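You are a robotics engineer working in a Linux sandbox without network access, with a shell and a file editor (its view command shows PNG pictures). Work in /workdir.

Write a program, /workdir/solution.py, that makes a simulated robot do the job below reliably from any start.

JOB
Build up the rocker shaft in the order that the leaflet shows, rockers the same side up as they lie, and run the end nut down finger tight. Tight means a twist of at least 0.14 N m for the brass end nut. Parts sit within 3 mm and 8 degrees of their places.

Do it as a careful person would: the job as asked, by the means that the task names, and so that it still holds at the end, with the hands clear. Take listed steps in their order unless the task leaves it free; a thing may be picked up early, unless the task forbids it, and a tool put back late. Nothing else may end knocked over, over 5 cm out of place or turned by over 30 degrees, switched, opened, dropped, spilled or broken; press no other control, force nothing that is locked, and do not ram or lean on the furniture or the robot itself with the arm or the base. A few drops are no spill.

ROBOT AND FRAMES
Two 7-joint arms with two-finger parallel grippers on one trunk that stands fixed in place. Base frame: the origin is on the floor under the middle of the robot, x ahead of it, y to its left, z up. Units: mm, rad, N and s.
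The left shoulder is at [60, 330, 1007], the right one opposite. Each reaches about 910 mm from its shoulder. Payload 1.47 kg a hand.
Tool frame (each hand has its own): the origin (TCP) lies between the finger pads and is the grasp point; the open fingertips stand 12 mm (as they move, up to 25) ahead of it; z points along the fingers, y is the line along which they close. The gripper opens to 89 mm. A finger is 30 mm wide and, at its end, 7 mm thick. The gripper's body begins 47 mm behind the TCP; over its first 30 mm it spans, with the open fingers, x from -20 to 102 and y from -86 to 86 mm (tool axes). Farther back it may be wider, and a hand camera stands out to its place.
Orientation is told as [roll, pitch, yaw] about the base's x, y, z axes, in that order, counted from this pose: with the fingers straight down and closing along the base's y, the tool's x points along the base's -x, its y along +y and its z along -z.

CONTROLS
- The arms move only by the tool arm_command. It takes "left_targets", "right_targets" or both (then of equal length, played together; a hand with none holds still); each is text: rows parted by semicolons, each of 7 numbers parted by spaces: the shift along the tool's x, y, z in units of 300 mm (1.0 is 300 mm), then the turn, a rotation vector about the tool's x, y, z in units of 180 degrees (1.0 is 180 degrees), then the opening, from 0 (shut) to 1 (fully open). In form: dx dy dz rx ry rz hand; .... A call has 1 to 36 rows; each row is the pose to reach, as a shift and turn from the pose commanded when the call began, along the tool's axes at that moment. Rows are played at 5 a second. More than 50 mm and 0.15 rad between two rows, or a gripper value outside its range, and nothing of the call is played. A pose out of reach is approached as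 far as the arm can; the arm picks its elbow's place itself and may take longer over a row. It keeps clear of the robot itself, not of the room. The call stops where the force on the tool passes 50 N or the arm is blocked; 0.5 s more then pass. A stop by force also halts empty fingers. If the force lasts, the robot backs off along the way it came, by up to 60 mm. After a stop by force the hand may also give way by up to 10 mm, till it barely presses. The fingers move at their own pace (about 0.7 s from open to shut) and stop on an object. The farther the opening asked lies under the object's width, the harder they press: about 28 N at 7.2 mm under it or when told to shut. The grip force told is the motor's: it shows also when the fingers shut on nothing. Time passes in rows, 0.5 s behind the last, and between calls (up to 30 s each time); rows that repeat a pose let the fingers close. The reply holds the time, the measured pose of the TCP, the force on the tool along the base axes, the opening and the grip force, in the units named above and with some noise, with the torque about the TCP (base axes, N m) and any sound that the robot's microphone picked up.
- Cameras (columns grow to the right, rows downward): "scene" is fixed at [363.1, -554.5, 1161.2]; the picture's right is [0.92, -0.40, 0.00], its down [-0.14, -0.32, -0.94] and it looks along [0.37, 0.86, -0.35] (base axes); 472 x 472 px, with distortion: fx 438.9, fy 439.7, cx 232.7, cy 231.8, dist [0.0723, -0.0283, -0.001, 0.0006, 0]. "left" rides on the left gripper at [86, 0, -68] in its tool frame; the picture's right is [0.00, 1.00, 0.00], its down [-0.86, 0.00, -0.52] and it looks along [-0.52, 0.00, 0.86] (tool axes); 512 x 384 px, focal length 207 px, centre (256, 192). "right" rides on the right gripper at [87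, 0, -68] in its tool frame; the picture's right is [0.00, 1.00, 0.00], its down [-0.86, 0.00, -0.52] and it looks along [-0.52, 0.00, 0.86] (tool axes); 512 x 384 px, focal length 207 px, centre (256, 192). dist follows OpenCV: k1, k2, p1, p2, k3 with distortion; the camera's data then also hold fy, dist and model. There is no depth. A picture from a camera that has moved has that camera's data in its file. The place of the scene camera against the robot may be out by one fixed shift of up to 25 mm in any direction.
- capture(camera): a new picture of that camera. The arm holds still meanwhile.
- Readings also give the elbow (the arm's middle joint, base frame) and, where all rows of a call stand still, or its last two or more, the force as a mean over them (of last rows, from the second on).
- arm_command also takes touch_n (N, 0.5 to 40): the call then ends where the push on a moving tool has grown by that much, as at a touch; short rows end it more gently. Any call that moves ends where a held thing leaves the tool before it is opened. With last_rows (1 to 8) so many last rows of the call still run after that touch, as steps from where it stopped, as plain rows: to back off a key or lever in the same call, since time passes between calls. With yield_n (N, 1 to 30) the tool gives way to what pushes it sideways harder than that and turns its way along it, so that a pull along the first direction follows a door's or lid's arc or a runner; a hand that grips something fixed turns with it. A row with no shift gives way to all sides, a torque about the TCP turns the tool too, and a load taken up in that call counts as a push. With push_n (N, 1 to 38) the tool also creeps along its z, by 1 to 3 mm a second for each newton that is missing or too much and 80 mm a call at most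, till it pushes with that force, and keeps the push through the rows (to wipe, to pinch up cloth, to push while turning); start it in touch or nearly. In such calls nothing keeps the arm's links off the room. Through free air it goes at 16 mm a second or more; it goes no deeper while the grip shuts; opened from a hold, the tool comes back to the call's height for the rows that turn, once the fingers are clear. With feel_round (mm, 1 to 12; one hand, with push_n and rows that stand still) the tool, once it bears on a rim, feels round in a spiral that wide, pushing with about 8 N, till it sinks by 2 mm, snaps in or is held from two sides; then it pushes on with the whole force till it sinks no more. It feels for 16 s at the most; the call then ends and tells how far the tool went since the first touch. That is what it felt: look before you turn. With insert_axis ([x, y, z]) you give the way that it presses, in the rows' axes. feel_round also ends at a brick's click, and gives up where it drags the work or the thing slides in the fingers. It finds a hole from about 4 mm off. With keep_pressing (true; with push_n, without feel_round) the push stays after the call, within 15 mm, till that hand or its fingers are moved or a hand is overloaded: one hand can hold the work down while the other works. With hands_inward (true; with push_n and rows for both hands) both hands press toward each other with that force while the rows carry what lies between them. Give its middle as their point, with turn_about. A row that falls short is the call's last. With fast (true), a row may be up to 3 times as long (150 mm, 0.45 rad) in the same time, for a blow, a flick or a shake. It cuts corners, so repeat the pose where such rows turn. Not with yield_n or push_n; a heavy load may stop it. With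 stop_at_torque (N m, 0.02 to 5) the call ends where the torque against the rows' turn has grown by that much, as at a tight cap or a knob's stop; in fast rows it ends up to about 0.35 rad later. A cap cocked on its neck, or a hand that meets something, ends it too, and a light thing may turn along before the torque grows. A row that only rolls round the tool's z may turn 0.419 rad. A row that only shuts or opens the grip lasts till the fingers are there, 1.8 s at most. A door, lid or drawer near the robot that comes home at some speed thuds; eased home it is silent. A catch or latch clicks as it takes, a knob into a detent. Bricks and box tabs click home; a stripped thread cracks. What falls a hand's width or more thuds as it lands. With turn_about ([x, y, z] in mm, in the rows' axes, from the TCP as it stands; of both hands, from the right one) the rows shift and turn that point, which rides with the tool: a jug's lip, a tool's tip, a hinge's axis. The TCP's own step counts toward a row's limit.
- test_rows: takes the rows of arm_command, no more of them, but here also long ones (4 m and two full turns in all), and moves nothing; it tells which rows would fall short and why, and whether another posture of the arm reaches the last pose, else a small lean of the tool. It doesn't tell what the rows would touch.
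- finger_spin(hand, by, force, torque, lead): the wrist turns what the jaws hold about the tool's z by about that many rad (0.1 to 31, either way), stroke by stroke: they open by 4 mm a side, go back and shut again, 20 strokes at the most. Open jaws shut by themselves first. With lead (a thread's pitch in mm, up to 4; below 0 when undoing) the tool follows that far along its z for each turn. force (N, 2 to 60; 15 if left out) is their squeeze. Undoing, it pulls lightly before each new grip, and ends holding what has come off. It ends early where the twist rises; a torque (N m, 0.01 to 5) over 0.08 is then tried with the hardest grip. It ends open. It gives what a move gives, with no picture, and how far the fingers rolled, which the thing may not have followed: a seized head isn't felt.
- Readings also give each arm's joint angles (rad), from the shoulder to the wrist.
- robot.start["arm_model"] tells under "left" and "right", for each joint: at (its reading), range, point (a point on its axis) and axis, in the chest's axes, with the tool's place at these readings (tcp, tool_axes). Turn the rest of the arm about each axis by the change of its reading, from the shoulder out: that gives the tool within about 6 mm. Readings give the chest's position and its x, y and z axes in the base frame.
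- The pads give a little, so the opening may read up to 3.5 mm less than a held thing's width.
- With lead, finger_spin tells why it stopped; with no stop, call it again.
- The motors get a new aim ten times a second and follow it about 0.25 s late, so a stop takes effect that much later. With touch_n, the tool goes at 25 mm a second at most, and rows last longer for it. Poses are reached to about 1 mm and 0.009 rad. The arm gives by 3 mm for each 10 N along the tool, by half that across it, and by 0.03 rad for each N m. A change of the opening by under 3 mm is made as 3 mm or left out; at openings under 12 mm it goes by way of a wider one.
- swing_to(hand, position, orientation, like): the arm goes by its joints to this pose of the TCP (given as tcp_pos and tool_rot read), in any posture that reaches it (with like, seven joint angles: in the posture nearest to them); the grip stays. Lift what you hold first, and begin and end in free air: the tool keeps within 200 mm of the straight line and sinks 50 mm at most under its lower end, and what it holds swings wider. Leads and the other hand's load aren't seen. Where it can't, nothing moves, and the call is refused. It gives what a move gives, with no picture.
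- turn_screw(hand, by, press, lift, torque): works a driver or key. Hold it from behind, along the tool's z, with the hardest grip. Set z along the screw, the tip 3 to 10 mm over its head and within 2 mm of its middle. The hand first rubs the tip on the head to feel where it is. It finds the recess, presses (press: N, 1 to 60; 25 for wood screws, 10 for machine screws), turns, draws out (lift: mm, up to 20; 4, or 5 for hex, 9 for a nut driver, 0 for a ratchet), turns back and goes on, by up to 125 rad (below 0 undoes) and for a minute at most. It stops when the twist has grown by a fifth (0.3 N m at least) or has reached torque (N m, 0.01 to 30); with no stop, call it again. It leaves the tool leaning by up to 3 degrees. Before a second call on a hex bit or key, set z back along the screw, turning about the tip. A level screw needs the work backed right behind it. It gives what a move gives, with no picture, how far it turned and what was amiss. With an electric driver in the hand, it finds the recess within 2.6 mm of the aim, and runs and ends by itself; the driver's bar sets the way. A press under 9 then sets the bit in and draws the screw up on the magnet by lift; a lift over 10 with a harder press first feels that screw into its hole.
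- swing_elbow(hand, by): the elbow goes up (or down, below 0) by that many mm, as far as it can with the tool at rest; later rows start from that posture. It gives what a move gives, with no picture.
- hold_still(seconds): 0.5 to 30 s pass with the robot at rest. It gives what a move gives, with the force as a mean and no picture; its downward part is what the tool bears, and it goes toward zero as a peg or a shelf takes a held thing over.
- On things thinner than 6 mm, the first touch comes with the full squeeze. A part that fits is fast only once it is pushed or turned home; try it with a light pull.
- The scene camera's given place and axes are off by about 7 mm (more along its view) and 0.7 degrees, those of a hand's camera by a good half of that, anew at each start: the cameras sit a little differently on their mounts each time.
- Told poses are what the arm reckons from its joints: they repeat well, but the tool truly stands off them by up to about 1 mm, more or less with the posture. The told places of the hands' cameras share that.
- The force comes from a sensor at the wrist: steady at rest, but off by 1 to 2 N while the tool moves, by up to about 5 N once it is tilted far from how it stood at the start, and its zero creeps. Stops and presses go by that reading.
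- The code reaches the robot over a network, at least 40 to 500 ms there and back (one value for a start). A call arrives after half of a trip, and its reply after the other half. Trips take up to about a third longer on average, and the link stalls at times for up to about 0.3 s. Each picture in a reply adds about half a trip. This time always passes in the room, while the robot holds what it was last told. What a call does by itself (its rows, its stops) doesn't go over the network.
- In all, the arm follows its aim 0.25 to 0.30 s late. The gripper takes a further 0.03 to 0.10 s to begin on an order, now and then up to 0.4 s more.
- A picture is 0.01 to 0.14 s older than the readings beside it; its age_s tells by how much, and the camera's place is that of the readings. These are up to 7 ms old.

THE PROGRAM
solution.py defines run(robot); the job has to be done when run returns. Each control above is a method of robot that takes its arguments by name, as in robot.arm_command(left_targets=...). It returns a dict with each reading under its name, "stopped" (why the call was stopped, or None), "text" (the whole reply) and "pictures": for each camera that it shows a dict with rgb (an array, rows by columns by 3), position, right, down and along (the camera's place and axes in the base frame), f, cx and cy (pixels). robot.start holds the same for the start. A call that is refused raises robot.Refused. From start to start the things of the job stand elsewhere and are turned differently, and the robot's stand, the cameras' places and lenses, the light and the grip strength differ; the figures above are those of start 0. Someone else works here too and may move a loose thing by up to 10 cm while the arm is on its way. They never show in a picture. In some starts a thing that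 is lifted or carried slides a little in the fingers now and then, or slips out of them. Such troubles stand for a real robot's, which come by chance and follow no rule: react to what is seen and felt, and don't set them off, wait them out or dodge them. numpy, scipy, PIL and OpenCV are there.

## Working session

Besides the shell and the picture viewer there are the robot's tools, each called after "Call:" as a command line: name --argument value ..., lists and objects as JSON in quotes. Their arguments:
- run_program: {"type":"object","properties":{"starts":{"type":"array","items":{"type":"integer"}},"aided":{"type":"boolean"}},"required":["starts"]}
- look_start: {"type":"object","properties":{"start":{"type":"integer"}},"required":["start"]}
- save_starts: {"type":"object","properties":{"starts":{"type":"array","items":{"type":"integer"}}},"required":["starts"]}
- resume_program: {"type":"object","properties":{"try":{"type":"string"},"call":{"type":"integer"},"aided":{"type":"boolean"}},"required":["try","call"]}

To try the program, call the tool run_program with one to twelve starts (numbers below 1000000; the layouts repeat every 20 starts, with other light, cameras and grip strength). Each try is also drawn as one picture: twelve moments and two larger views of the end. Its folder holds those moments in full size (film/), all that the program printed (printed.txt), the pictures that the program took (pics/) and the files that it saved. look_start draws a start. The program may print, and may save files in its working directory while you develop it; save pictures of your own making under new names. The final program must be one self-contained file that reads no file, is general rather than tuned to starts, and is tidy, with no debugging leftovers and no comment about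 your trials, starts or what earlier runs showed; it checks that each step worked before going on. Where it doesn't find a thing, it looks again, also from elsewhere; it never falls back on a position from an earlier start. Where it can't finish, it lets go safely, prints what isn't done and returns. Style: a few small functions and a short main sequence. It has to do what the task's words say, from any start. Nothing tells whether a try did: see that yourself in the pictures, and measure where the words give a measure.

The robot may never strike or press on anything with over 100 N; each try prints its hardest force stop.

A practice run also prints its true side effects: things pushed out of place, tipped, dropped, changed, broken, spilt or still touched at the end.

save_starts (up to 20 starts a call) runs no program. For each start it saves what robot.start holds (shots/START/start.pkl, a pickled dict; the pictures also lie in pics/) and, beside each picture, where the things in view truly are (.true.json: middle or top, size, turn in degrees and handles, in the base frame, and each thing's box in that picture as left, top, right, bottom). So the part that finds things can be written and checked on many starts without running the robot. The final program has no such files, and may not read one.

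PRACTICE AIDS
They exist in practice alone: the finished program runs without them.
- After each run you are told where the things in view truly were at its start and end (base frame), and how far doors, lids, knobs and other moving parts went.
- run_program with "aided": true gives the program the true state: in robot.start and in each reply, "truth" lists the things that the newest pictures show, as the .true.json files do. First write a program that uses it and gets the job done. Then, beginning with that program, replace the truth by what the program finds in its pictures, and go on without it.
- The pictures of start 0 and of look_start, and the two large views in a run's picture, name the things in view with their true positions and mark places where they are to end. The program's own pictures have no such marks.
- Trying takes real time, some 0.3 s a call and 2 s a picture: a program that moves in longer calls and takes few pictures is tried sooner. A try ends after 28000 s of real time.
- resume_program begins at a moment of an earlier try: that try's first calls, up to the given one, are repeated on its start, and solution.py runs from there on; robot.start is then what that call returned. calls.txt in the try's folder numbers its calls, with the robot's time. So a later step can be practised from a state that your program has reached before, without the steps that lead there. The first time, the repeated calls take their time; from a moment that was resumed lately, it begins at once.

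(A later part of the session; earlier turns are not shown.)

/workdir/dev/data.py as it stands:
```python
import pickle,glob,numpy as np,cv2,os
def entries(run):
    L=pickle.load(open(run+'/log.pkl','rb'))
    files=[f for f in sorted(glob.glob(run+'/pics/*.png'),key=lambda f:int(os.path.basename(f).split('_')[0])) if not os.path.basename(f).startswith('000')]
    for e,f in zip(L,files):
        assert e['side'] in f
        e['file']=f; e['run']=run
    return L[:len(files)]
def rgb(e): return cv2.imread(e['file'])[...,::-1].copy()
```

Call:
run_program --starts '[3,12,24,28,29,30,31,33,34,35,36,37]' --aided true

```text
start 3: the program ran to its end; ended at 783 s after 366 calls; force stops 0; side effects: none; picture: runs/023_start3/film.png
truly, at the start (base frame, mm): black exhaust rocker middle [692.0, 405.0, 760.0], turned -82.0 degrees; alloy pedestal middle [700.0, 304.0, 762.0], turned -86.0 degrees; blue inlet rocker middle [767.0, -110.0, 760.0], turned -85.0 degrees; yellow spacer spring middle [620.0, -20.0, 767.0], turned -90.0 degrees; black exhaust rocker middle [621.0, 410.0, 760.0], turned -96.0 degrees; alloy pedestal middle [780.0, 311.0, 762.0], turned -95.0 degrees; blue inlet rocker middle [691.0, -105.0, 760.0], turned -98.0 degrees; yellow spacer spring middle [690.0, -20.0, 767.0], turned -90.0 degrees; black exhaust rocker middle [766.0, 410.0, 760.0], turned -94.0 degrees; alloy pedestal middle [620.0, 305.0, 762.0], turned -90.0 degrees; blue inlet rocker middle [622.0, -110.0, 760.0], turned -86.0 degrees; bronze thrust collar middle [765.0, -10.0, 757.0], turned -90.0 degrees; brass end nut middle [645.0, 45.0, 758.0], turned -90.0 degrees; rocker shaft stand middle [685.0, 160.0, 884.0], turned -90.0 degrees; rocker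 job board middle [735.0, 160.0, 752.0], turned -90.0 degrees
truly, at the end (base frame, mm): black exhaust rocker middle [686.0, 155.0, 868.0], turned -91.0 degrees; alloy pedestal middle [675.0, 160.0, 886.0], turned -91.0 degrees; blue inlet rocker middle [686.0, 155.0, 986.0], turned -91.0 degrees; yellow spacer spring middle [685.0, 159.0, 845.0], turned -90.0 degrees; black exhaust rocker middle [686.0, 154.0, 786.0], turned -93.0 degrees; alloy pedestal middle [675.0, 159.0, 968.0], turned -90.0 degrees; blue inlet rocker middle [686.0, 155.0, 904.0], turned -91.0 degrees; yellow spacer spring middle [685.0, 159.0, 927.0], turned -90.0 degrees; black exhaust rocker middle [686.0, 155.0, 950.0], turned -91.0 degrees; alloy pedestal middle [675.0, 159.0, 804.0], turned -90.0 degrees; blue inlet rocker middle [686.0, 155.0, 822.0], turned -92.0 degrees; bronze thrust collar middle [684.0, 159.0, 999.0], turned -90.0 degrees; brass end nut middle [685.0, 159.0, 1012.0], turned -87.0 degrees; rocker shaft stand middle [685.0, 159.0, 884.0], turned -90.0 degrees

start 12: the program ran to its end; ended at 777 s after 348 calls; force stops 0; side effects: none; picture: runs/023_start12/film.png
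truly, at the start (base frame, mm): black exhaust rocker middle [692.0, 406.0, 760.0], turned -82.0 degrees; alloy pedestal middle [700.0, 304.0, 762.0], turned -86.0 degrees; blue inlet rocker middle [767.0, -109.0, 760.0], turned -85.0 degrees; yellow spacer spring middle [620.0, -20.0, 767.0], turned -90.0 degrees; black exhaust rocker middle [621.0, 410.0, 760.0], turned -96.0 degrees; alloy pedestal middle [780.0, 311.0, 762.0], turned -95.0 degrees; blue inlet rocker middle [691.0, -105.0, 760.0], turned -98.0 degrees; yellow spacer spring middle [690.0, -20.0, 767.0], turned -90.0 degrees; black exhaust rocker middle [766.0, 410.0, 760.0], turned -94.0 degrees; alloy pedestal middle [620.0, 305.0, 762.0], turned -90.0 degrees; blue inlet rocker middle [622.0, -109.0, 760.0], turned -86.0 degrees; bronze thrust collar middle [765.0, -10.0, 757.0], turned -90.0 degrees; brass end nut middle [645.0, 45.0, 758.0], turned -90.0 degrees; rocker shaft stand middle [685.0, 160.0, 884.0], turned -90.0 degrees; rocker job board middle [735.0, 160.0, 752.0], turned -90.0 degrees
truly, at the end (base frame, mm): black exhaust rocker middle [687.0, 156.0, 868.0], turned -93.0 degrees; alloy pedestal middle [676.0, 160.0, 886.0], turned -90.0 degrees; blue inlet rocker middle [687.0, 155.0, 986.0], turned -90.0 degrees; yellow spacer spring middle [686.0, 159.0, 845.0], turned -90.0 degrees; black exhaust rocker middle [687.0, 155.0, 786.0], turned -93.0 degrees; alloy pedestal middle [676.0, 160.0, 968.0], turned -89.0 degrees; blue inlet rocker middle [687.0, 156.0, 904.0], turned -91.0 degrees; yellow spacer spring middle [686.0, 159.0, 927.0], turned -90.0 degrees; black exhaust rocker middle [687.0, 155.0, 950.0], turned -91.0 degrees; alloy pedestal middle [676.0, 160.0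, 804.0], turned -89.0 degrees; blue inlet rocker middle [686.0, 155.0, 822.0], turned -92.0 degrees; bronze thrust collar middle [686.0, 160.0, 999.0], turned -90.0 degrees; brass end nut middle [685.0, 160.0, 1012.0], turned -87.0 degrees; rocker shaft stand middle [685.0, 160.0, 884.0], turned -90.0 degrees

start 24: the program ran to its end; ended at 818 s after 364 calls; force stops 0; side effects: none; picture: runs/023_start24/film.png
truly, at the start (base frame, mm): black exhaust rocker middle [692.0, 405.0, 760.0], turned -82.0 degrees; alloy pedestal middle [700.0, 304.0, 762.0], turned -86.0 degrees; blue inlet rocker middle [767.0, -110.0, 760.0], turned -85.0 degrees; yellow spacer spring middle [620.0, -20.0, 767.0], turned -90.0 degrees; black exhaust rocker middle [621.0, 410.0, 760.0], turned -96.0 degrees; alloy pedestal middle [780.0, 311.0, 762.0], turned -95.0 degrees; blue inlet rocker middle [691.0, -105.0, 760.0], turned -98.0 degrees; yellow spacer spring middle [690.0, -20.0, 767.0], turned -90.0 degrees; black exhaust rocker middle [766.0, 410.0, 760.0], turned -94.0 degrees; alloy pedestal middle [620.0, 305.0, 762.0], turned -90.0 degrees; blue inlet rocker middle [622.0, -110.0, 760.0], turned -86.0 degrees; bronze thrust collar middle [765.0, -10.0, 757.0], turned -90.0 degrees; brass end nut middle [645.0, 45.0, 758.0], turned -90.0 degrees; rocker shaft stand middle [685.0, 160.0, 884.0], turned -90.0 degrees; rocker job board middle [735.0, 160.0, 752.0], turned -90.0 degrees
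truly, at the end (base frame, mm): black exhaust rocker middle [687.0, 156.0, 868.0], turned -91.0 degrees; alloy pedestal middle [676.0, 160.0, 886.0], turned -89.0 degrees; blue inlet rocker middle [687.0, 155.0, 986.0], turned -92.0 degrees; yellow spacer spring middle [686.0, 159.0, 845.0], turned -90.0 degrees; black exhaust rocker middle [687.0, 155.0, 786.0], turned -91.0 degrees; alloy pedestal middle [676.0, 160.0, 968.0], turned -90.0 degrees; blue inlet rocker middle [687.0, 155.0, 904.0], turned -92.0 degrees; yellow spacer spring middle [686.0, 159.0, 927.0], turned -87.0 degrees; black exhaust rocker middle [687.0, 155.0, 950.0], turned -92.0 degrees; alloy pedestal middle [676.0, 159.0, 804.0], turned -89.0 degrees; blue inlet rocker middle [687.0, 155.0, 822.0], turned -91.0 degrees; bronze thrust collar middle [686.0, 159.0, 999.0], turned -90.0 degrees; brass end nut middle [686.0, 160.0, 1012.0], turned 93.0 degrees; rocker shaft stand middle [686.0, 160.0, 884.0], turned -90.0 degrees

start 28: the program ran to its end; ended at 853 s after 375 calls; force stops 0; side effects: none; picture: runs/023_start28/film.png
truly, at the start (base frame, mm): black exhaust rocker middle [692.0, 405.0, 760.0], turned -82.0 degrees; alloy pedestal middle [700.0, 304.0, 762.0], turned -86.0 degrees; blue inlet rocker middle [767.0, -110.0, 760.0], turned -85.0 degrees; yellow spacer spring middle [620.0, -20.0, 767.0], turned -90.0 degrees; black exhaust rocker middle [621.0, 410.0, 760.0], turned -96.0 degrees; alloy pedestal middle [780.0, 311.0, 762.0], turned -95.0 degrees; blue inlet rocker middle [691.0, -105.0, 760.0], turned -98.0 degrees; yellow spacer spring middle [690.0, -20.0, 767.0], turned -90.0 degrees; black exhaust rocker middle [766.0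, 410.0, 760.0], turned -94.0 degrees; alloy pedestal middle [620.0, 305.0, 762.0], turned -90.0 degrees; blue inlet rocker middle [622.0, -110.0, 760.0], turned -86.0 degrees; bronze thrust collar middle [765.0, -10.0, 757.0], turned -90.0 degrees; brass end nut middle [645.0, 45.0, 758.0], turned -90.0 degrees; rocker shaft stand middle [685.0, 160.0, 884.0], turned -90.0 degrees
truly, at the end (base frame, mm): black exhaust rocker middle [687.0, 154.0, 868.0], turned -93.0 degrees; alloy pedestal middle [676.0, 159.0, 886.0], turned -89.0 degrees; blue inlet rocker middle [687.0, 155.0, 986.0], turned -86.0 degrees; yellow spacer spring middle [686.0, 160.0, 845.0], turned -90.0 degrees; black exhaust rocker middle [687.0, 154.0, 786.0], turned -91.0 degrees; alloy pedestal middle [676.0, 159.0, 968.0], turned -90.0 degrees; blue inlet rocker middle [687.0, 155.0, 904.0], turned -91.0 degrees; yellow spacer spring middle [687.0, 159.0, 927.0], turned -101.0 degrees; black exhaust rocker middle [687.0, 155.0, 950.0], turned -92.0 degrees; alloy pedestal middle [676.0, 159.0, 804.0], turned -89.0 degrees; blue inlet rocker middle [688.0, 155.0, 822.0], turned -89.0 degrees; bronze thrust collar middle [686.0, 160.0, 999.0], turned -95.0 degrees; brass end nut middle [686.0, 159.0, 1012.0], turned -24.0 degrees; rocker shaft stand middle [686.0, 159.0, 884.0], turned -90.0 degrees

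start 29: the program ran to its end; ended at 807 s after 332 calls; force stops 0; side effects: none; picture: runs/023_start29/film.png
truly, at the start (base frame, mm): black exhaust rocker middle [692.0, 405.0, 760.0], turned -82.0 degrees; alloy pedestal middle [700.0, 304.0, 762.0], turned -86.0 degrees; blue inlet rocker middle [767.0, -110.0, 760.0], turned -85.0 degrees; yellow spacer spring middle [620.0, -20.0, 767.0], turned -90.0 degrees; black exhaust rocker middle [621.0, 410.0, 760.0], turned -96.0 degrees; alloy pedestal middle [780.0, 311.0, 762.0], turned -95.0 degrees; blue inlet rocker middle [691.0, -105.0, 760.0], turned -98.0 degrees; yellow spacer spring middle [690.0, -20.0, 767.0], turned -90.0 degrees; black exhaust rocker middle [766.0, 410.0, 760.0], turned -94.0 degrees; alloy pedestal middle [620.0, 305.0, 762.0], turned -90.0 degrees; blue inlet rocker middle [622.0, -110.0, 760.0], turned -86.0 degrees; bronze thrust collar middle [765.0, -10.0, 757.0], turned -90.0 degrees; brass end nut middle [645.0, 45.0, 758.0], turned -90.0 degrees; rocker shaft stand middle [685.0, 160.0, 884.0], turned -90.0 degrees; rocker job board middle [735.0, 160.0, 752.0], turned -90.0 degrees
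truly, at the end (base frame, mm): black exhaust rocker middle [686.0, 156.0, 868.0], turned -91.0 degrees; alloy pedestal middle [676.0, 160.0, 886.0], turned -90.0 degrees; blue inlet rocker middle [687.0, 155.0, 986.0], turned -89.0 degrees; yellow spacer spring middle [686.0, 159.0, 845.0], turned -90.0 degrees; black exhaust rocker middle [687.0, 156.0, 786.0], turned -91.0 degrees; alloy pedestal middle [675.0, 159.0, 968.0], turned -89.0 degrees; blue inlet rocker middle [686.0, 155.0, 904.0], turned -91.0 degrees; yellow spacer spring middle [685.0, 160.0, 927.0], turned -90.0 degrees; black exhaust rocker middle [686.0, 155.0, 950.0], turned -90.0 degrees; alloy pedestal middle [676.0, 159.0, 804.0], turned -89.0 degrees; blue inlet rocker middle [687.0, 155.0, 822.0], turned -89.0 degrees; bronze thrust collar middle [685.0, 160.0, 999.0], turned -84.0 degrees; brass end nut middle [685.0, 160.0, 1012.0], turned -87.0 degrees; rocker shaft stand middle [685.0, 160.0, 884.0], turned -90.0 degrees

start 30: the program ran to its end; ended at 976 s after 385 calls; force stops 0; side effects: none; picture: runs/023_start30/film.png
truly, at the start (base frame, mm): black exhaust rocker middle [692.0, 405.0, 760.0], turned -82.0 degrees; alloy pedestal middle [700.0, 304.0, 762.0], turned -86.0 degrees; blue inlet rocker middle [767.0, -110.0, 760.0], turned -85.0 degrees; yellow spacer spring middle [620.0, -20.0, 767.0], turned -90.0 degrees; black exhaust rocker middle [621.0, 410.0, 760.0], turned -96.0 degrees; alloy pedestal middle [780.0, 311.0, 762.0], turned -95.0 degrees; blue inlet rocker middle [691.0, -105.0, 760.0], turned -98.0 degrees; yellow spacer spring middle [690.0, -20.0, 767.0], turned -90.0 degrees; black exhaust rocker middle [766.0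, 410.0, 760.0], turned -94.0 degrees; alloy pedestal middle [620.0, 305.0, 762.0], turned -90.0 degrees; blue inlet rocker middle [622.0, -110.0, 760.0], turned -86.0 degrees; bronze thrust collar middle [765.0, -10.0, 757.0], turned -90.0 degrees; brass end nut middle [645.0, 45.0, 758.0], turned -90.0 degrees; rocker shaft stand middle [685.0, 160.0, 884.0], turned -90.0 degrees; rocker job board middle [735.0, 160.0, 752.0], turned -90.0 degrees
truly, at the end (base frame, mm): black exhaust rocker middle [686.0, 155.0, 868.0], turned -91.0 degrees; alloy pedestal middle [675.0, 159.0, 886.0], turned -89.0 degrees; blue inlet rocker middle [686.0, 155.0, 986.0], turned -92.0 degrees; yellow spacer spring middle [685.0, 159.0, 845.0], turned -90.0 degrees; black exhaust rocker middle [687.0, 154.0, 786.0], turned -91.0 degrees; alloy pedestal middle [675.0, 160.0, 968.0], turned -90.0 degrees; blue inlet rocker middle [687.0, 154.0, 904.0], turned -92.0 degrees; yellow spacer spring middle [685.0, 159.0, 927.0], turned -90.0 degrees; black exhaust rocker middle [686.0, 155.0, 950.0], turned -91.0 degrees; alloy pedestal middle [676.0, 159.0, 804.0], turned -89.0 degrees; blue inlet rocker middle [687.0, 154.0, 822.0], turned -91.0 degrees; bronze thrust collar middle [685.0, 159.0, 999.0], turned -90.0 degrees; brass end nut middle [685.0, 159.0, 1012.0], turned -87.0 degrees; rocker shaft stand middle [685.0, 159.0, 884.0], turned -90.0 degrees

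start 31: the program ran to its end; ended at 861 s after 344 calls; force stops 0; side effects: none; picture: runs/023_start31/film.png
truly, at the start (base frame, mm): black exhaust rocker middle [692.0, 406.0, 760.0], turned -82.0 degrees; alloy pedestal middle [700.0, 304.0, 762.0], turned -86.0 degrees; blue inlet rocker middle [767.0, -109.0, 760.0], turned -85.0 degrees; yellow spacer spring middle [620.0, -20.0, 767.0], turned -90.0 degrees; black exhaust rocker middle [621.0, 410.0, 760.0], turned -96.0 degrees; alloy pedestal middle [780.0, 311.0, 762.0], turned -95.0 degrees; blue inlet rocker middle [691.0, -105.0, 760.0], turned -98.0 degrees; yellow spacer spring middle [690.0, -20.0, 767.0], turned -90.0 degrees; black exhaust rocker middle [766.0, 410.0, 760.0], turned -94.0 degrees; alloy pedestal middle [620.0, 305.0, 762.0], turned -90.0 degrees; blue inlet rocker middle [622.0, -109.0, 760.0], turned -86.0 degrees; bronze thrust collar middle [765.0, -10.0, 757.0], turned -90.0 degrees; brass end nut middle [645.0, 45.0, 758.0], turned -90.0 degrees
truly, at the end (base frame, mm): black exhaust rocker middle [687.0, 156.0, 868.0], turned -92.0 degrees; alloy pedestal middle [676.0, 161.0, 886.0], turned -91.0 degrees; blue inlet rocker middle [687.0, 156.0, 986.0], turned -93.0 degrees; yellow spacer spring middle [685.0, 160.0, 845.0], turned -90.0 degrees; black exhaust rocker middle [686.0, 155.0, 786.0], turned -91.0 degrees; alloy pedestal middle [676.0, 160.0, 968.0], turned -90.0 degrees; blue inlet rocker middle [686.0, 156.0, 904.0], turned -92.0 degrees; yellow spacer spring middle [685.0, 160.0, 927.0], turned -90.0 degrees; black exhaust rocker middle [687.0, 156.0, 950.0], turned -91.0 degrees; alloy pedestal middle [676.0, 160.0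, 804.0], turned -90.0 degrees; blue inlet rocker middle [687.0, 155.0, 822.0], turned -92.0 degrees; bronze thrust collar middle [685.0, 160.0, 999.0], turned -90.0 degrees; brass end nut middle [685.0, 160.0, 1012.0], turned -86.0 degrees; rocker shaft stand middle [685.0, 160.0, 884.0], turned -90.0 degrees

start 33: the program ran to its end; ended at 744 s after 326 calls; force stops 0; side effects: none; picture: runs/023_start33/film.png
truly, at the start (base frame, mm): black exhaust rocker middle [692.0, 405.0, 760.0], turned -82.0 degrees; alloy pedestal middle [700.0, 304.0, 762.0], turned -86.0 degrees; blue inlet rocker middle [767.0, -110.0, 760.0], turned -85.0 degrees; yellow spacer spring middle [620.0, -20.0, 767.0], turned -90.0 degrees; black exhaust rocker middle [621.0, 410.0, 760.0], turned -96.0 degrees; alloy pedestal middle [780.0, 311.0, 762.0], turned -95.0 degrees; blue inlet rocker middle [691.0, -105.0, 760.0], turned -98.0 degrees; yellow spacer spring middle [690.0, -20.0, 767.0], turned -90.0 degrees; black exhaust rocker middle [766.0, 410.0, 760.0], turned -94.0 degrees; alloy pedestal middle [620.0, 305.0, 762.0], turned -90.0 degrees; blue inlet rocker middle [622.0, -110.0, 760.0], turned -86.0 degrees; bronze thrust collar middle [765.0, -10.0, 757.0], turned -90.0 degrees; brass end nut middle [645.0, 45.0, 758.0], turned -90.0 degrees
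truly, at the end (base frame, mm): black exhaust rocker middle [687.0, 155.0, 868.0], turned -92.0 degrees; alloy pedestal middle [676.0, 159.0, 886.0], turned -90.0 degrees; blue inlet rocker middle [687.0, 155.0, 986.0], turned -92.0 degrees; yellow spacer spring middle [685.0, 159.0, 845.0], turned -90.0 degrees; black exhaust rocker middle [687.0, 155.0, 786.0], turned -91.0 degrees; alloy pedestal middle [676.0, 159.0, 968.0], turned -89.0 degrees; blue inlet rocker middle [687.0, 155.0, 904.0], turned -92.0 degrees; yellow spacer spring middle [685.0, 159.0, 927.0], turned -90.0 degrees; black exhaust rocker middle [687.0, 155.0, 950.0], turned -91.0 degrees; alloy pedestal middle [676.0, 159.0, 804.0], turned -89.0 degrees; blue inlet rocker middle [687.0, 155.0, 822.0], turned -92.0 degrees; bronze thrust collar middle [686.0, 159.0, 999.0], turned -90.0 degrees; brass end nut middle [686.0, 160.0, 1012.0], turned -87.0 degrees; rocker shaft stand middle [686.0, 160.0, 884.0], turned -90.0 degrees

start 34: the program ran to its end; ended at 731 s after 329 calls; force stops 0; side effects: none; picture: runs/023_start34/film.png
truly, at the start (base frame, mm): black exhaust rocker middle [692.0, 406.0, 760.0], turned -82.0 degrees; alloy pedestal middle [700.0, 304.0, 762.0], turned -86.0 degrees; blue inlet rocker middle [767.0, -109.0, 760.0], turned -85.0 degrees; yellow spacer spring middle [620.0, -20.0, 767.0], turned -90.0 degrees; black exhaust rocker middle [621.0, 410.0, 760.0], turned -96.0 degrees; alloy pedestal middle [780.0, 311.0, 762.0], turned -95.0 degrees; blue inlet rocker middle [691.0, -105.0, 760.0], turned -98.0 degrees; yellow spacer spring middle [690.0, -20.0, 767.0], turned -90.0 degrees; black exhaust rocker middle [766.0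, 410.0, 760.0], turned -94.0 degrees; alloy pedestal middle [620.0, 305.0, 762.0], turned -90.0 degrees; blue inlet rocker middle [622.0, -109.0, 760.0], turned -86.0 degrees; bronze thrust collar middle [765.0, -10.0, 757.0], turned -90.0 degrees; brass end nut middle [645.0, 45.0, 758.0], turned -90.0 degrees
truly, at the end (base frame, mm): black exhaust rocker middle [687.0, 156.0, 868.0], turned -95.0 degrees; alloy pedestal middle [676.0, 160.0, 886.0], turned -90.0 degrees; blue inlet rocker middle [687.0, 155.0, 986.0], turned -90.0 degrees; yellow spacer spring middle [686.0, 160.0, 845.0], turned -90.0 degrees; black exhaust rocker middle [687.0, 156.0, 786.0], turned -92.0 degrees; alloy pedestal middle [676.0, 160.0, 968.0], turned -90.0 degrees; blue inlet rocker middle [687.0, 156.0, 904.0], turned -89.0 degrees; yellow spacer spring middle [685.0, 160.0, 927.0], turned -90.0 degrees; black exhaust rocker middle [687.0, 155.0, 950.0], turned -94.0 degrees; alloy pedestal middle [676.0, 159.0, 804.0], turned -89.0 degrees; blue inlet rocker middle [687.0, 155.0, 822.0], turned -92.0 degrees; bronze thrust collar middle [686.0, 160.0, 999.0], turned -90.0 degrees; brass end nut middle [686.0, 160.0, 1012.0], turned -88.0 degrees; rocker shaft stand middle [686.0, 160.0, 884.0], turned -90.0 degrees

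start 35: the program ran to its end; ended at 922 s after 368 calls; force stops 0; side effects: none; picture: runs/023_start35/film.png
truly, at the start (base frame, mm): black exhaust rocker middle [692.0, 406.0, 760.0], turned -82.0 degrees; alloy pedestal middle [700.0, 304.0, 762.0], turned -86.0 degrees; blue inlet rocker middle [767.0, -109.0, 760.0], turned -85.0 degrees; yellow spacer spring middle [620.0, -20.0, 767.0], turned -90.0 degrees; black exhaust rocker middle [621.0, 410.0, 760.0], turned -96.0 degrees; alloy pedestal middle [780.0, 311.0, 762.0], turned -95.0 degrees; blue inlet rocker middle [691.0, -105.0, 760.0], turned -98.0 degrees; yellow spacer spring middle [690.0, -20.0, 767.0], turned -90.0 degrees; black exhaust rocker middle [766.0, 410.0, 760.0], turned -94.0 degrees; alloy pedestal middle [620.0, 305.0, 762.0], turned -90.0 degrees; blue inlet rocker middle [622.0, -109.0, 760.0], turned -86.0 degrees; bronze thrust collar middle [765.0, -10.0, 757.0], turned -90.0 degrees; brass end nut middle [645.0, 45.0, 758.0], turned -90.0 degrees; rocker shaft stand middle [685.0, 160.0, 884.0], turned -90.0 degrees; rocker job board middle [735.0, 160.0, 752.0], turned -90.0 degrees
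truly, at the end (base frame, mm): black exhaust rocker middle [686.0, 156.0, 868.0], turned -90.0 degrees; alloy pedestal middle [675.0, 160.0, 886.0], turned -91.0 degrees; blue inlet rocker middle [686.0, 156.0, 986.0], turned -92.0 degrees; yellow spacer spring middle [684.0, 160.0, 845.0], turned -90.0 degrees; black exhaust rocker middle [686.0, 156.0, 786.0], turned -92.0 degrees; alloy pedestal middle [675.0, 160.0, 968.0], turned -90.0 degrees; blue inlet rocker middle [686.0, 156.0, 904.0], turned -92.0 degrees; yellow spacer spring middle [685.0, 160.0, 927.0], turned -90.0 degrees; black exhaust rocker middle [686.0, 156.0, 950.0], turned -93.0 degrees; alloy pedestal middle [676.0, 160.0, 804.0], turned -90.0 degrees; blue inlet rocker middle [686.0, 156.0, 822.0], turned -93.0 degrees; bronze thrust collar middle [685.0, 160.0, 999.0], turned -90.0 degrees; brass end nut middle [685.0, 160.0, 1012.0], turned -87.0 degrees; rocker shaft stand middle [685.0, 160.0, 884.0], turned -90.0 degrees

start 36: the program ran to its end; ended at 811 s after 347 calls; force stops 0; side effects: none; picture: runs/023_start36/film.png
truly, at the start (base frame, mm): black exhaust rocker middle [692.0, 405.0, 760.0], turned -82.0 degrees; alloy pedestal middle [700.0, 304.0, 762.0], turned -86.0 degrees; blue inlet rocker middle [767.0, -110.0, 760.0], turned -85.0 degrees; yellow spacer spring middle [620.0, -20.0, 767.0], turned -90.0 degrees; black exhaust rocker middle [621.0, 410.0, 760.0], turned -96.0 degrees; alloy pedestal middle [780.0, 311.0, 762.0], turned -95.0 degrees; blue inlet rocker middle [691.0, -105.0, 760.0], turned -98.0 degrees; yellow spacer spring middle [690.0, -20.0, 767.0], turned -90.0 degrees; black exhaust rocker middle [766.0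, 410.0, 760.0], turned -94.0 degrees; alloy pedestal middle [620.0, 305.0, 762.0], turned -90.0 degrees; blue inlet rocker middle [622.0, -110.0, 760.0], turned -86.0 degrees; bronze thrust collar middle [765.0, -10.0, 757.0], turned -90.0 degrees; brass end nut middle [645.0, 45.0, 758.0], turned -90.0 degrees; rocker shaft stand middle [685.0, 160.0, 884.0], turned -90.0 degrees; rocker job board middle [735.0, 160.0, 752.0], turned -90.0 degrees
truly, at the end (base frame, mm): black exhaust rocker middle [687.0, 155.0, 868.0], turned -92.0 degrees; alloy pedestal middle [676.0, 160.0, 886.0], turned -90.0 degrees; blue inlet rocker middle [686.0, 155.0, 986.0], turned -93.0 degrees; yellow spacer spring middle [686.0, 159.0, 845.0], turned -90.0 degrees; black exhaust rocker middle [687.0, 155.0, 786.0], turned -92.0 degrees; alloy pedestal middle [676.0, 160.0, 968.0], turned -91.0 degrees; blue inlet rocker middle [687.0, 155.0, 904.0], turned -90.0 degrees; yellow spacer spring middle [686.0, 159.0, 927.0], turned -90.0 degrees; black exhaust rocker middle [687.0, 155.0, 950.0], turned -92.0 degrees; alloy pedestal middle [676.0, 159.0, 804.0], turned -90.0 degrees; blue inlet rocker middle [687.0, 155.0, 822.0], turned -91.0 degrees; bronze thrust collar middle [685.0, 160.0, 999.0], turned -90.0 degrees; brass end nut middle [685.0, 160.0, 1012.0], turned -88.0 degrees; rocker shaft stand middle [685.0, 160.0, 884.0], turned -90.0 degrees

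start 37: the program ran to its end; ended at 750 s after 315 calls; force stops 0; side effects: none; picture: runs/023_start37/film.png
truly, at the start (base frame, mm): black exhaust rocker middle [692.0, 405.0, 760.0], turned -82.0 degrees; alloy pedestal middle [700.0, 304.0, 762.0], turned -86.0 degrees; blue inlet rocker middle [767.0, -110.0, 760.0], turned -85.0 degrees; yellow spacer spring middle [620.0, -20.0, 767.0], turned -90.0 degrees; black exhaust rocker middle [621.0, 410.0, 760.0], turned -96.0 degrees; alloy pedestal middle [780.0, 311.0, 762.0], turned -95.0 degrees; blue inlet rocker middle [691.0, -105.0, 760.0], turned -98.0 degrees; yellow spacer spring middle [690.0, -20.0, 767.0], turned -90.0 degrees; black exhaust rocker middle [766.0, 410.0, 760.0], turned -94.0 degrees; alloy pedestal middle [620.0, 305.0, 762.0], turned -90.0 degrees; blue inlet rocker middle [622.0, -110.0, 760.0], turned -86.0 degrees; bronze thrust collar middle [765.0, -10.0, 757.0], turned -90.0 degrees; brass end nut middle [645.0, 45.0, 758.0], turned -90.0 degrees; rocker shaft stand middle [685.0, 160.0, 884.0], turned -90.0 degrees
truly, at the end (base frame, mm): black exhaust rocker middle [685.0, 155.0, 868.0], turned -93.0 degrees; alloy pedestal middle [674.0, 159.0, 886.0], turned -88.0 degrees; blue inlet rocker middle [685.0, 155.0, 986.0], turned -91.0 degrees; yellow spacer spring middle [685.0, 159.0, 845.0], turned -89.0 degrees; black exhaust rocker middle [685.0, 155.0, 786.0], turned -91.0 degrees; alloy pedestal middle [674.0, 159.0, 968.0], turned -91.0 degrees; blue inlet rocker middle [685.0, 155.0, 904.0], turned -91.0 degrees; yellow spacer spring middle [684.0, 159.0, 927.0], turned -92.0 degrees; black exhaust rocker middle [685.0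, 155.0, 950.0], turned -94.0 degrees; alloy pedestal middle [674.0, 159.0, 804.0], turned -90.0 degrees; blue inlet rocker middle [686.0, 155.0, 822.0], turned -90.0 degrees; bronze thrust collar middle [684.0, 159.0, 999.0], turned -91.0 degrees; brass end nut middle [684.0, 159.0, 1012.0], turned -88.0 degrees; rocker shaft stand middle [684.0, 159.0, 884.0], turned -90.0 degrees
```

```bash
cd /workdir; python dev/summ.py runs/023_* | cut -c1-200 | grep -v "spin10" | uniq -f1; for r in runs/023_*; do echo $r $(grep -E "^SPIN" $r/printed.txt | tail -1 | cut -c1-60); done
```

```text
runs/023_start12 F bla:-5/-0 
    #72 STRAIGHTENED black rocker 1.5 0.0 False | F ped:-0/-4 blu:-1/1 F spr:-0/-0 bla:-2/-0 F ped:-0/-3 blu:-0/0 F spr:-0/-0 F bla:-1/-0 
    #248 the left arm found no free way; trying again | F ped:-0/-1 blu:1/-0 F col:-0/1 
    #336 TOUCH [ 0.1 -0.2 9.0 ] | spin 10.0 False 6.6 [-0.4 -0.5 7.0 ] 39.2 spin 10.0 False 4.2 [-0.2 0.2 3.5 ] 39.2 spin 10.0 False 1.8 [-0.2 -0.0 3.0 ] 39.2 spin 7.5 True 0.0 [-0.4 0.3 0.4 ] 39.2 
    #347 The rocker shaft is built up and its nut is tight. | 
    #348 end t 777.0 |
runs/023_start24 F bla:-0/-0 F ped:0/-1 blu:0/1 F spr:-0/1 bla:-1/-0 F ped:-2/-0 blu:-1/1 spr:-0/-1 bla:-0/-0 
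    #234 the left arm found no free way; trying again | F ped:-0/-0 blu:-1/0 col:-0/-1 
    #313 LOST add_part>fetch>pick_up p[646.1, 45.5, 851.2] 
    #313 the nut slipped in the fingers; trying again | 
    #330 LOST add_part>fetch>pick_up p[646.9, 46.4, 868.6] 
    #330 the nut slipped in the fingers; trying again | 
    #352 TOUCH [0.0 0.0 8.7] | spin 10.0 False 6.3 [-0.2 0.1 5.8] 39.1 spin 10.0 False 3.9 [0.0 0.0 3.5] 39.1 spin 10.0 False 1.5 [-0.1 0.2 1.9] 39.1 spin 7.5 True -0.2 [ 0.0 -0.1 -0.5] 39.1 
    #363 The rocker shaft is built up and its nut is tight. | 
    #364 end t 818.3 |
runs/023_start28 F bla:-5/-0 
    #60 STRAIGHTENED black rocker 6.0 0.0 False | 
    #73 STRAIGHTENED black rocker -2.5 0.0 False | F ped:-0/-0 blu:2/0 F spr:-0/2 F bla:-3/-0 F ped:-0/-4 F blu:-0/0 spr:-0/-0 F bla:-5/-0 
    #254 STRAIGHTENED black rocker 0.0 0.0 False | 
    #265 the left arm found no free way; trying again | F ped:-0/-2 blu:1/-0 
    #320 the collar did not come between the fingers; trying again | F col:-0/0 
    #361 TOUCH [-0.5 -0.4 8.7] | spin 10.0 False 6.3 [-1.2 0.6 9.7] 39.2 spin 10.0 False 3.9 [-1.4 0.5 3.4] 39.2 spin 10.0 False 1.5 [-2.3 -0.0 2.3] 39.2 spin 10.0 False -0.8 [-1.6 0.3 -0.6] 39.2 spin
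    #374 The rocker shaft is built up and its nut is tight. | 
    #375 end t 853.3 |
runs/023_start29 
    #37 the black rocker did not come between the fingers; trying again | bla:-1/-0 F ped:-1/-3 F blu:1/-0 spr:-0/0 bla:-1/-0 F ped:-1/-1 blu:0/-0 F spr:-0/1 F bla:-0/-0 
    #234 the left arm found no free way; trying again | F ped:-0/-2 blu:2/1 col:-0/2 
    #320 TOUCH [0.7 0.4 8.8] | spin 10.0 False 6.4 [-0.2 1.6 5.6] 39.2 spin 10.0 False 4.0 [4.9e-03 1.9e+00 6.3e+00] 39.2 spin 10.0 False 1.6 [-0.3 2.7 2.8] 39.2 spin 7.5 True -0.1 [0.4 1.1 1.2] 39.2 
    #331 The rocker shaft is built up and its nut is tight. | 
    #332 end t 807.3 |
runs/023_start3 F bla:-6/-0 
    #74 STRAIGHTENED black rocker 1.0 0.0 False | ped:-0/-3 blu:0/1 spr:-0/-0 bla:-1/-0 
    #169 LOST >bring_over_shaft>travel><genexpr>>swing p[678.7, 277.5, 1052.7] 
    #171 the pedestal slipped in the fingers; trying again | R ped:-0/-0 blu:1/-1 F spr:-0/0 F bla:-0/-0 
    #270 the left arm found no free way; trying again | ped:1/-0 blu:-0/1 col:-0/-0 
    #354 TOUCH [0.8 0.4 9.0] | spin 10.0 False 6.7 [0.9 1.1 7.9] 39.2 spin 10.0 False 4.3 [0.6 0.5 3.3] 39.2 spin 10.0 False 1.9 [0.6 0.8 0.9] 39.2 spin 7.5 True 0.1 [ 0.9 0.3 -0.2] 39.6 
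    #365 The rocker shaft is built up and its nut is tight. | 
    #366 end t 783.4 |
runs/023_start30 F bla:-7/-0 
    #74 STRAIGHTENED black rocker -2.8 0.0 False | F ped:-0/-1 
    #112 LOST >bring_over_shaft>travel><genexpr>>swing p[639.2, -59.9, 928.3] 
    #114 the blue rocker slipped in the fingers; trying again | blu:-1/0 F spr:-0/-0 
    #169 LOST add_part>fetch>pick_up p[686.9, 412.8, 869.0] 
    #169 the black rocker slipped in the fingers; trying again | F bla:-0/-0 ped:-0/-0 blu:0/1 F spr:-0/-0 F bla:-1/-0 
    #293 the pedestal did not come between the fingers; trying again | ped:-0/-2 F blu:0/0 F col:-0/-0 
    #373 TOUCH [ 0.3 -0.0 8.9] | spin 10.0 False 6.6 [0.4 0.3 6.0] 39.2 spin 10.0 False 4.2 [ 0.3 -0.2 4.2] 39.2 spin 10.0 False 1.8 [1.0 0.2 2.5] 39.2 spin 7.5 True 0.0 [ 0.2 -0.2 1.3] 39.2 
    #384 The rocker shaft is built up and its nut is tight. | 
    #385 end t 975.6 |
runs/023_start31 bla:-4/-0 F ped:-0/-5 
    #78 STRAIGHTENED black rocker -6.8 0.4 False | 
    #92 STRAIGHTENED pedestal 0.4 0.1 False | F blu:0/1 spr:-0/-2 bla:-1/-0 F ped:-1/-1 blu:-0/-0 F spr:-0/-0 F bla:-0/-0 
    #247 the left arm found no free way; trying again | ped:-0/-0 blu:-0/-0 F col:-0/-2 
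    #332 TOUCH [0.1 0.4 8.6] | spin 10.0 False 6.2 [ 0.7 -0.1 7.0] 39.3 spin 10.0 False 3.8 [ 0.9 -0.3 3.3] 39.3 spin 10.0 False 1.4 [ 0.9 -0.4 2.1] 39.3 spin 7.5 True -0.3 [ 0.1 -0.6 -1.1] 39.3 
    #343 The rocker shaft is built up and its nut is tight. | 
    #344 end t 861.3 |
runs/023_start33 F bla:0/-0 F ped:-0/-2 blu:-0/1 spr:-0/0 
    #121 the black rocker did not come between the fingers; trying again | bla:-1/-0 F ped:-2/-3 F blu:-1/-0 spr:-0/-0 bla:-1/-0 
    #230 the left arm found no free way; trying again | F ped:0/-2 F blu:-1/0 col:-0/-2 
    #314 TOUCH [-0.0 0.1 8.8] | spin 10.0 False 6.5 [-0.1 1.0 6.2] 39.2 spin 10.0 False 4.1 [-0.3 0.2 4.9] 39.2 spin 10.0 False 1.7 [-0.1 0.5 2.2] 39.2 spin 7.5 True -0.0 [-0.3 -0.0 -0.6] 39.2 
    #325 The rocker shaft is built up and its nut is tight. | 
    #326 end t 744.1 |
runs/023_start34 F bla:-0/-0 
    #57 the pedestal did not come between the fingers; trying again | R R F ped:1/-2 blu:-0/1 spr:-0/-1 bla:-3/-0 F ped:-3/-5 blu:2/0 spr:-0/2 F bla:-3/-0 
    #233 the left arm found no free way; trying again | F ped:-0/-4 blu:1/0 col:-0/1 
    #317 TOUCH [-0.9 -0.5 8.7] | spin 10.0 False 6.3 [-0.3 -1.2 7.1] 39.2 spin 10.0 False 3.9 [-0.1 -0.7 4.4] 39.2 spin 10.0 False 1.5 [-0.6 -1.2 1.9] 39.2 spin 7.5 True -0.2 [-0.5 -1.1 -0.3] 39.2 
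    #328 The rocker shaft is built up and its nut is tight. | 
    #329 end t 731.1 |
runs/023_start35 
    #37 the black rocker did not come between the fingers; trying again | bla:-2/-0 F ped:-0/-3 blu:-2/0 spr:-0/-1 F bla:0/-0 
    #150 LOST add_part>fetch>pick_up p[701.3, 310.9, 871.6] 
    #150 the pedestal slipped in the fingers; trying again | F ped:-1/-1 blu:-1/-1 F spr:-0/-0 bla:-3/-0 
    #245 the left arm found no free way; trying again | ped:-0/-2 blu:-0/-0 col:-0/-1 
    #329 TOUCH [ 0.6 -0.1 12.5] | 
    #332 the nut did not take the thread; trying again | 
    #356 TOUCH [ 0.8 -0.5 8.4] | spin 10.0 False 6.1 [ 0.0 -0.5 5.8] 39.3 spin 10.0 False 3.7 [ 0.5 -0.8 4.5] 39.3 spin 10.0 False 1.3 [ 0.6 -1.2 1.5] 39.3 spin 7.5 True -0.4 [ 0.4 -1.3 -0.9] 39.3 
    #367 The rocker shaft is built up and its nut is tight. | 
    #368 end t 922.0 |
runs/023_start36 F bla:0/-0 F ped:-1/-2 F blu:-0/-0 spr:-0/0 
    #123 LOST add_part>fetch>pick_up p[687.9, 415.5, 870.0] 
    #123 the black rocker slipped in the fingers; trying again | F bla:-0/-0 F ped:-0/-1 
    #183 the blue rocker did not come between the fingers; trying again | blu:1/0 spr:-0/0 bla:-2/-0 
    #251 the left arm found no free way; trying again | F ped:-0/-2 F blu:-2/-0 col:-0/-2 
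    #335 TOUCH [-0.9 0.1 8.4] | spin 10.0 False 6.1 [0.5 0.1 6.0] 39.3 spin 10.0 False 3.7 [-0.4 -0.2 3.3] 39.3 spin 10.0 False 1.3 [-0.0 -0.0 0.4] 39.3 spin 7.5 True -0.4 [-0.7 -0.4 -0.1] 39.3 
    #346 The rocker shaft is built up and its nut is tight. | 
    #347 end t 810.9 |
runs/023_start37 bla:-1/-0 ped:-0/-2 F blu:0/1 spr:-0/0 bla:-3/-0 ped:1/-4 blu:-0/1 spr:-0/-0 bla:-0/-0 
    #218 the left arm found no free way; trying again | F ped:-2/-4 F blu:-1/-1 F col:-0/-1 
    #303 TOUCH [ 0.3 -0.0 8.4] | spin 10.0 False 6.0 [ 0.4 -0.0 5.5] 39.1 spin 10.0 False 3.6 [-0.3 0.9 5.0] 39.1 spin 10.0 False 1.2 [-0.9 0.5 0.9] 39.1 spin 7.5 True -0.5 [-0.2 -0.1 -0.7] 39.1 
    #314 The rocker shaft is built up and its nut is tight. | 
    #315 end t 749.6 |
runs/023_start12 SPIN rolled 7.522 True 0.04159203731646954 [-0.48536069 0.3
runs/023_start24 SPIN rolled 7.54 True -0.26271099353305827 [ 0.04123696 -0.1
runs/023_start28 SPIN rolled 1.92 True -1.3086056005306694 [-0.73627094 0.71
runs/023_start29 SPIN rolled 7.54 True -0.16271581452536577 [0.4049948 1.141
runs/023_start3 SPIN rolled 7.54 True 0.13725206857390493 [ 0.96415955 0.39
runs/023_start30 SPIN rolled 7.54 True 0.037249165338669066 [ 0.20437436 -0.2
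runs/023_start31 SPIN rolled 7.54 True -0.36270919479323593 [ 0.13676261 -0.6
runs/023_start33 SPIN rolled 7.575 True -0.07109621582224457 [-0.38636397 -0.
runs/023_start34 SPIN rolled 7.522 True -0.25842852476207456 [-0.56251879 -1.
runs/023_start35 SPIN rolled 7.557 True -0.46680527515299763 [ 0.44231069 -1.
runs/023_start36 SPIN rolled 7.557 True -0.4668129238251786 [-0.76868809 -0.4
runs/023_start37 SPIN rolled 7.522 True -0.5584256249602721 [-0.21638412 -0.1
```

```bash
cd /workdir; grep -B8 -A12 "no free way" runs/023_start37/printed.txt | cut -c1-200; grep -h -o "\['.*heard.*" runs/023_*/printed.txt | sort | uniq -c | cut -c1-200; grep -h REFUSED runs/023_*/printed.txt | cut -c1-250
```

```text
   #212 t397 add_part>fetch>look_closely>go>travel><genexpr>>swing l swing p[781.3, 314.0, 872.3] w88.7 F[0.1, -0.9, -0.1] q[-0.3, 0.7, 0.3, 1.7, -0.5, 0.1, -2.8]  
   #213 t399 add_part>fetch>look_closely>open l arm_c p[781.3, 314.0, 872.2] w44.1 F[0.4, -0.8, 0.1] q[-0.3, 0.7, 0.3, 1.7, -0.5, 0.1, -2.8]  
   #214 add_part>fetch>look_closely picture
FOUND pedestal [790.53761471 309.14118147 752.07910156] -5.400000000000012 0.7079501152038574 0 40.0 14 (0.0, 0.0)
   #215 t400 add_part>fetch>pick_up>close_on l arm_c p[783.6, 309.4, 817.9] w44.1 F[0.1, -0.8, 0.3] q[-0.2, 0.8, 0.2, 1.7, -0.7, -0.0, -2.7]  
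   #216 t403 add_part>fetch>pick_up>close_on l arm_c p[783.1, 309.8, 781.7] w44.1 F[-0.2, -1.0, 0.4] q[-0.2, 0.9, 0.1, 1.7, -0.7, -0.1, -2.6]  
   #217 t404 add_part>fetch>pick_up>close_on>open l arm_c p[783.3, 310.2, 782.2] w28.9 F[0.2, -0.6, 0.1] q[-0.2, 0.9, 0.1, 1.7, -0.7, -0.1, -2.6]  
   #218 t406 add_part>fetch>pick_up l arm_c p[783.1, 310.2, 871.8] w28.9 F[0.5, -0.9, -0.5] q[-0.3, 0.7, 0.3, 1.7, -0.7, 0.1, -2.7]  
the left arm found no free way; trying again
   #219 t409 add_part>empty_hands>lay_down>travel><genexpr>>swing l swing p[718.6, 314.5, 872.1] w28.9 F[0.2, -0.6, -0.5] q[-0.1, 0.5, 0.0, 2.0, -0.6, -0.0, -2.5]  
   #220 t410 add_part>empty_hands>lay_down l arm_c p[718.3, 315.6, 827.1] w28.9 F[0.2, -1.0, -0.8] q[0.1, 0.6, -0.1, 2.0, -0.7, -0.2, -2.5]  
   #221 t414 add_part>empty_hands>lay_down l arm_c p[718.4, 315.9, 782.4] w28.9 F[0.2, -0.5, -0.6] q[0.2, 0.7, -0.3, 2.0, -0.6, -0.3, -2.4]  
   #222 t416 add_part>empty_hands>lay_down>let_go>open l arm_c p[718.4, 315.5, 782.3] w43.5 F[0.3, -0.7, 0.0] q[0.2, 0.7, -0.3, 2.0, -0.6, -0.3, -2.4]  
   #223 t417 add_part>empty_hands>lay_down>let_go l arm_c p[718.3, 316.0, 872.5] w43.5 F[0.1, -0.7, 0.2] q[-0.1, 0.5, 0.0, 2.0, -0.7, -0.0, -2.5]  
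   #224 t423 add_part>fetch>look_for>survey>go>travel><genexpr>>swing l swing p[594.6, 354.1, 991.6] w43.5 F[-0.2, 0.0, -0.1] q[-0.0, 0.2, -0.1, 1.7, 0.1, 1.2, 1.5]  
   #225 t424 add_part>fetch>look_for>survey>open l arm_c p[594.6, 354.2, 991.8] w88.7 F[-0.2, 0.1, 0.2] q[-0.0, 0.2, -0.1, 1.7, 0.1, 1.2, 1.5]  
   #226 add_part>fetch>look_for>survey picture
   #227 t427 add_part>fetch>look_closely>go>travel><genexpr>>swing l swing p[713.5, 324.4, 870.5] w88.7 F[-1.2, -1.4, -0.2] q[-0.3, 0.9, 0.2, 1.1, 0.6, 1.3, 1.2]  
   #228 t428 add_part>fetch>look_closely>open l arm_c p[713.5, 325.8, 870.3] w62.9 F[-1.0, -1.1, -0.1] q[-0.3, 0.9, 0.2, 1.2, 0.6, 1.3, 1.2]  
   #229 add_part>fetch>look_closely picture
FOUND pedestal [725.43761471 317.24118147 752.07910156] -0.40000000000001146 0.7301165461540222 -90 40.0 14 (0.0, 0.0)
      2 ['heard: thud']
   #189 add_part>bring_over_shaft>travel><genexpr>>swing REFUSED it found no way there; nothing moved
   #68 add_part>bring_over_shaft>travel><genexpr>>swing REFUSED it found no way there; nothing moved
   #69 part>bring_over_shaft>travel><genexpr>>swing><genexpr>>swing REFUSED it found no way there; nothing moved
```

```bash
cd /workdir; cat dev/vis.py; ls dev
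```

```text
import sys,time; sys.path.insert(0,'dev')
from data import *
for f in ('a_head','b_arm','c_see','c2_find','d_plan'): exec(open(f'src/{f}.py').read())
src=open('dev/stub.py').read(); exec(src[src.index('TNAME'):src.index('def find_work')])
np.set_printoptions(precision=2,suppress=True,linewidth=170)
class Rob: pass
def load(run):
    r=Rob(); r.start=pickle.load(open(run+'/start.pkl','rb')); return {s:Hand(r,s) for s in('left','right')},entries(run)
def view_of(hands,e):
    h=hands[e['side']]; h.read(e['read']); return View(dict(e['pic'],rgb=rgb(e)),h)
STAND=Thing('stand',np.array([685,160,752.])); BRD=Thing('board',np.array([735,160,752.]))
def draw(view,things,sc=3,crop=None):
    im=cv2.resize(np.clip(view.rgb*1.3,0,255).astype(np.uint8),None,fx=sc,fy=sc,interpolation=cv2.INTER_CUBIC)
    for t in things:
        for p in view.project(outline(view,t.solids(True))[0]): cv2.circle(im,tuple(((p+.5)*sc).astype(int)),1,(0,255,0),-1)
    if crop:
        c=np.clip(view.project(things[0].pos+[0,0,8]),crop,[511-crop,383-crop]).astype(int); im=im[(c[1]-crop)*sc:(c[1]+crop)*sc,(c[0]-crop)*sc:(c[0]+crop)*sc]
    return np.rot90(im,2)[...,::-1]
def sheet(ims,cols,fn):
    ims=ims+[ims[0]*0]*(-len(ims)%cols); cv2.imwrite(fn,np.vstack([np.hstack(ims[i:i+cols]) for i in range(0,len(ims),cols)]))
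def set_wood(hands,L):
    for e in L:
        if 'survey' in e['who'] and hands[e['side']].wood is None:
            v=view_of(hands,e); g=np.array(list(product(range(-130,131,10),range(-300,301,10),[0])))+BRD.pos; u=v.project(g)
            hands[e['side']].wood=np.median(sample(v.logs,u)[sample(v.free,u)>.9],0)
build.sh
chaos.py
colstat.py
data.py
e1.py
e2.py
e3.py
e4.py
e5.py
e6.py
e7.py
ed.py
fing.py
kin.py
lib0.py
mont.py
mounts.pkl
nut1.py
offplan.py
rec.py
rect.py
res.py
s2.py
show.py
stub.py
summ.py
t1.py
t2.py
t3.py
t4.py
t5.py
t6.py
track.py
u1.py
u10.py
u11.py
u12.py
u13.py
u14.py
u15.py
u16.py
u17.py
u18.py
u19.py
u2.py
u20.py
u3.py
u4.py
u5.py
u6.py
u7.py
u8.py
u9.py
v1.py
v10.py
v11.py
v12.py
v13.py
v14.py
v2.py
v3.py
v4.py
v5.py
v6.py
v7.py
v8.py
v9.py
vis.py
x1.py
x2.py
x3.py
```

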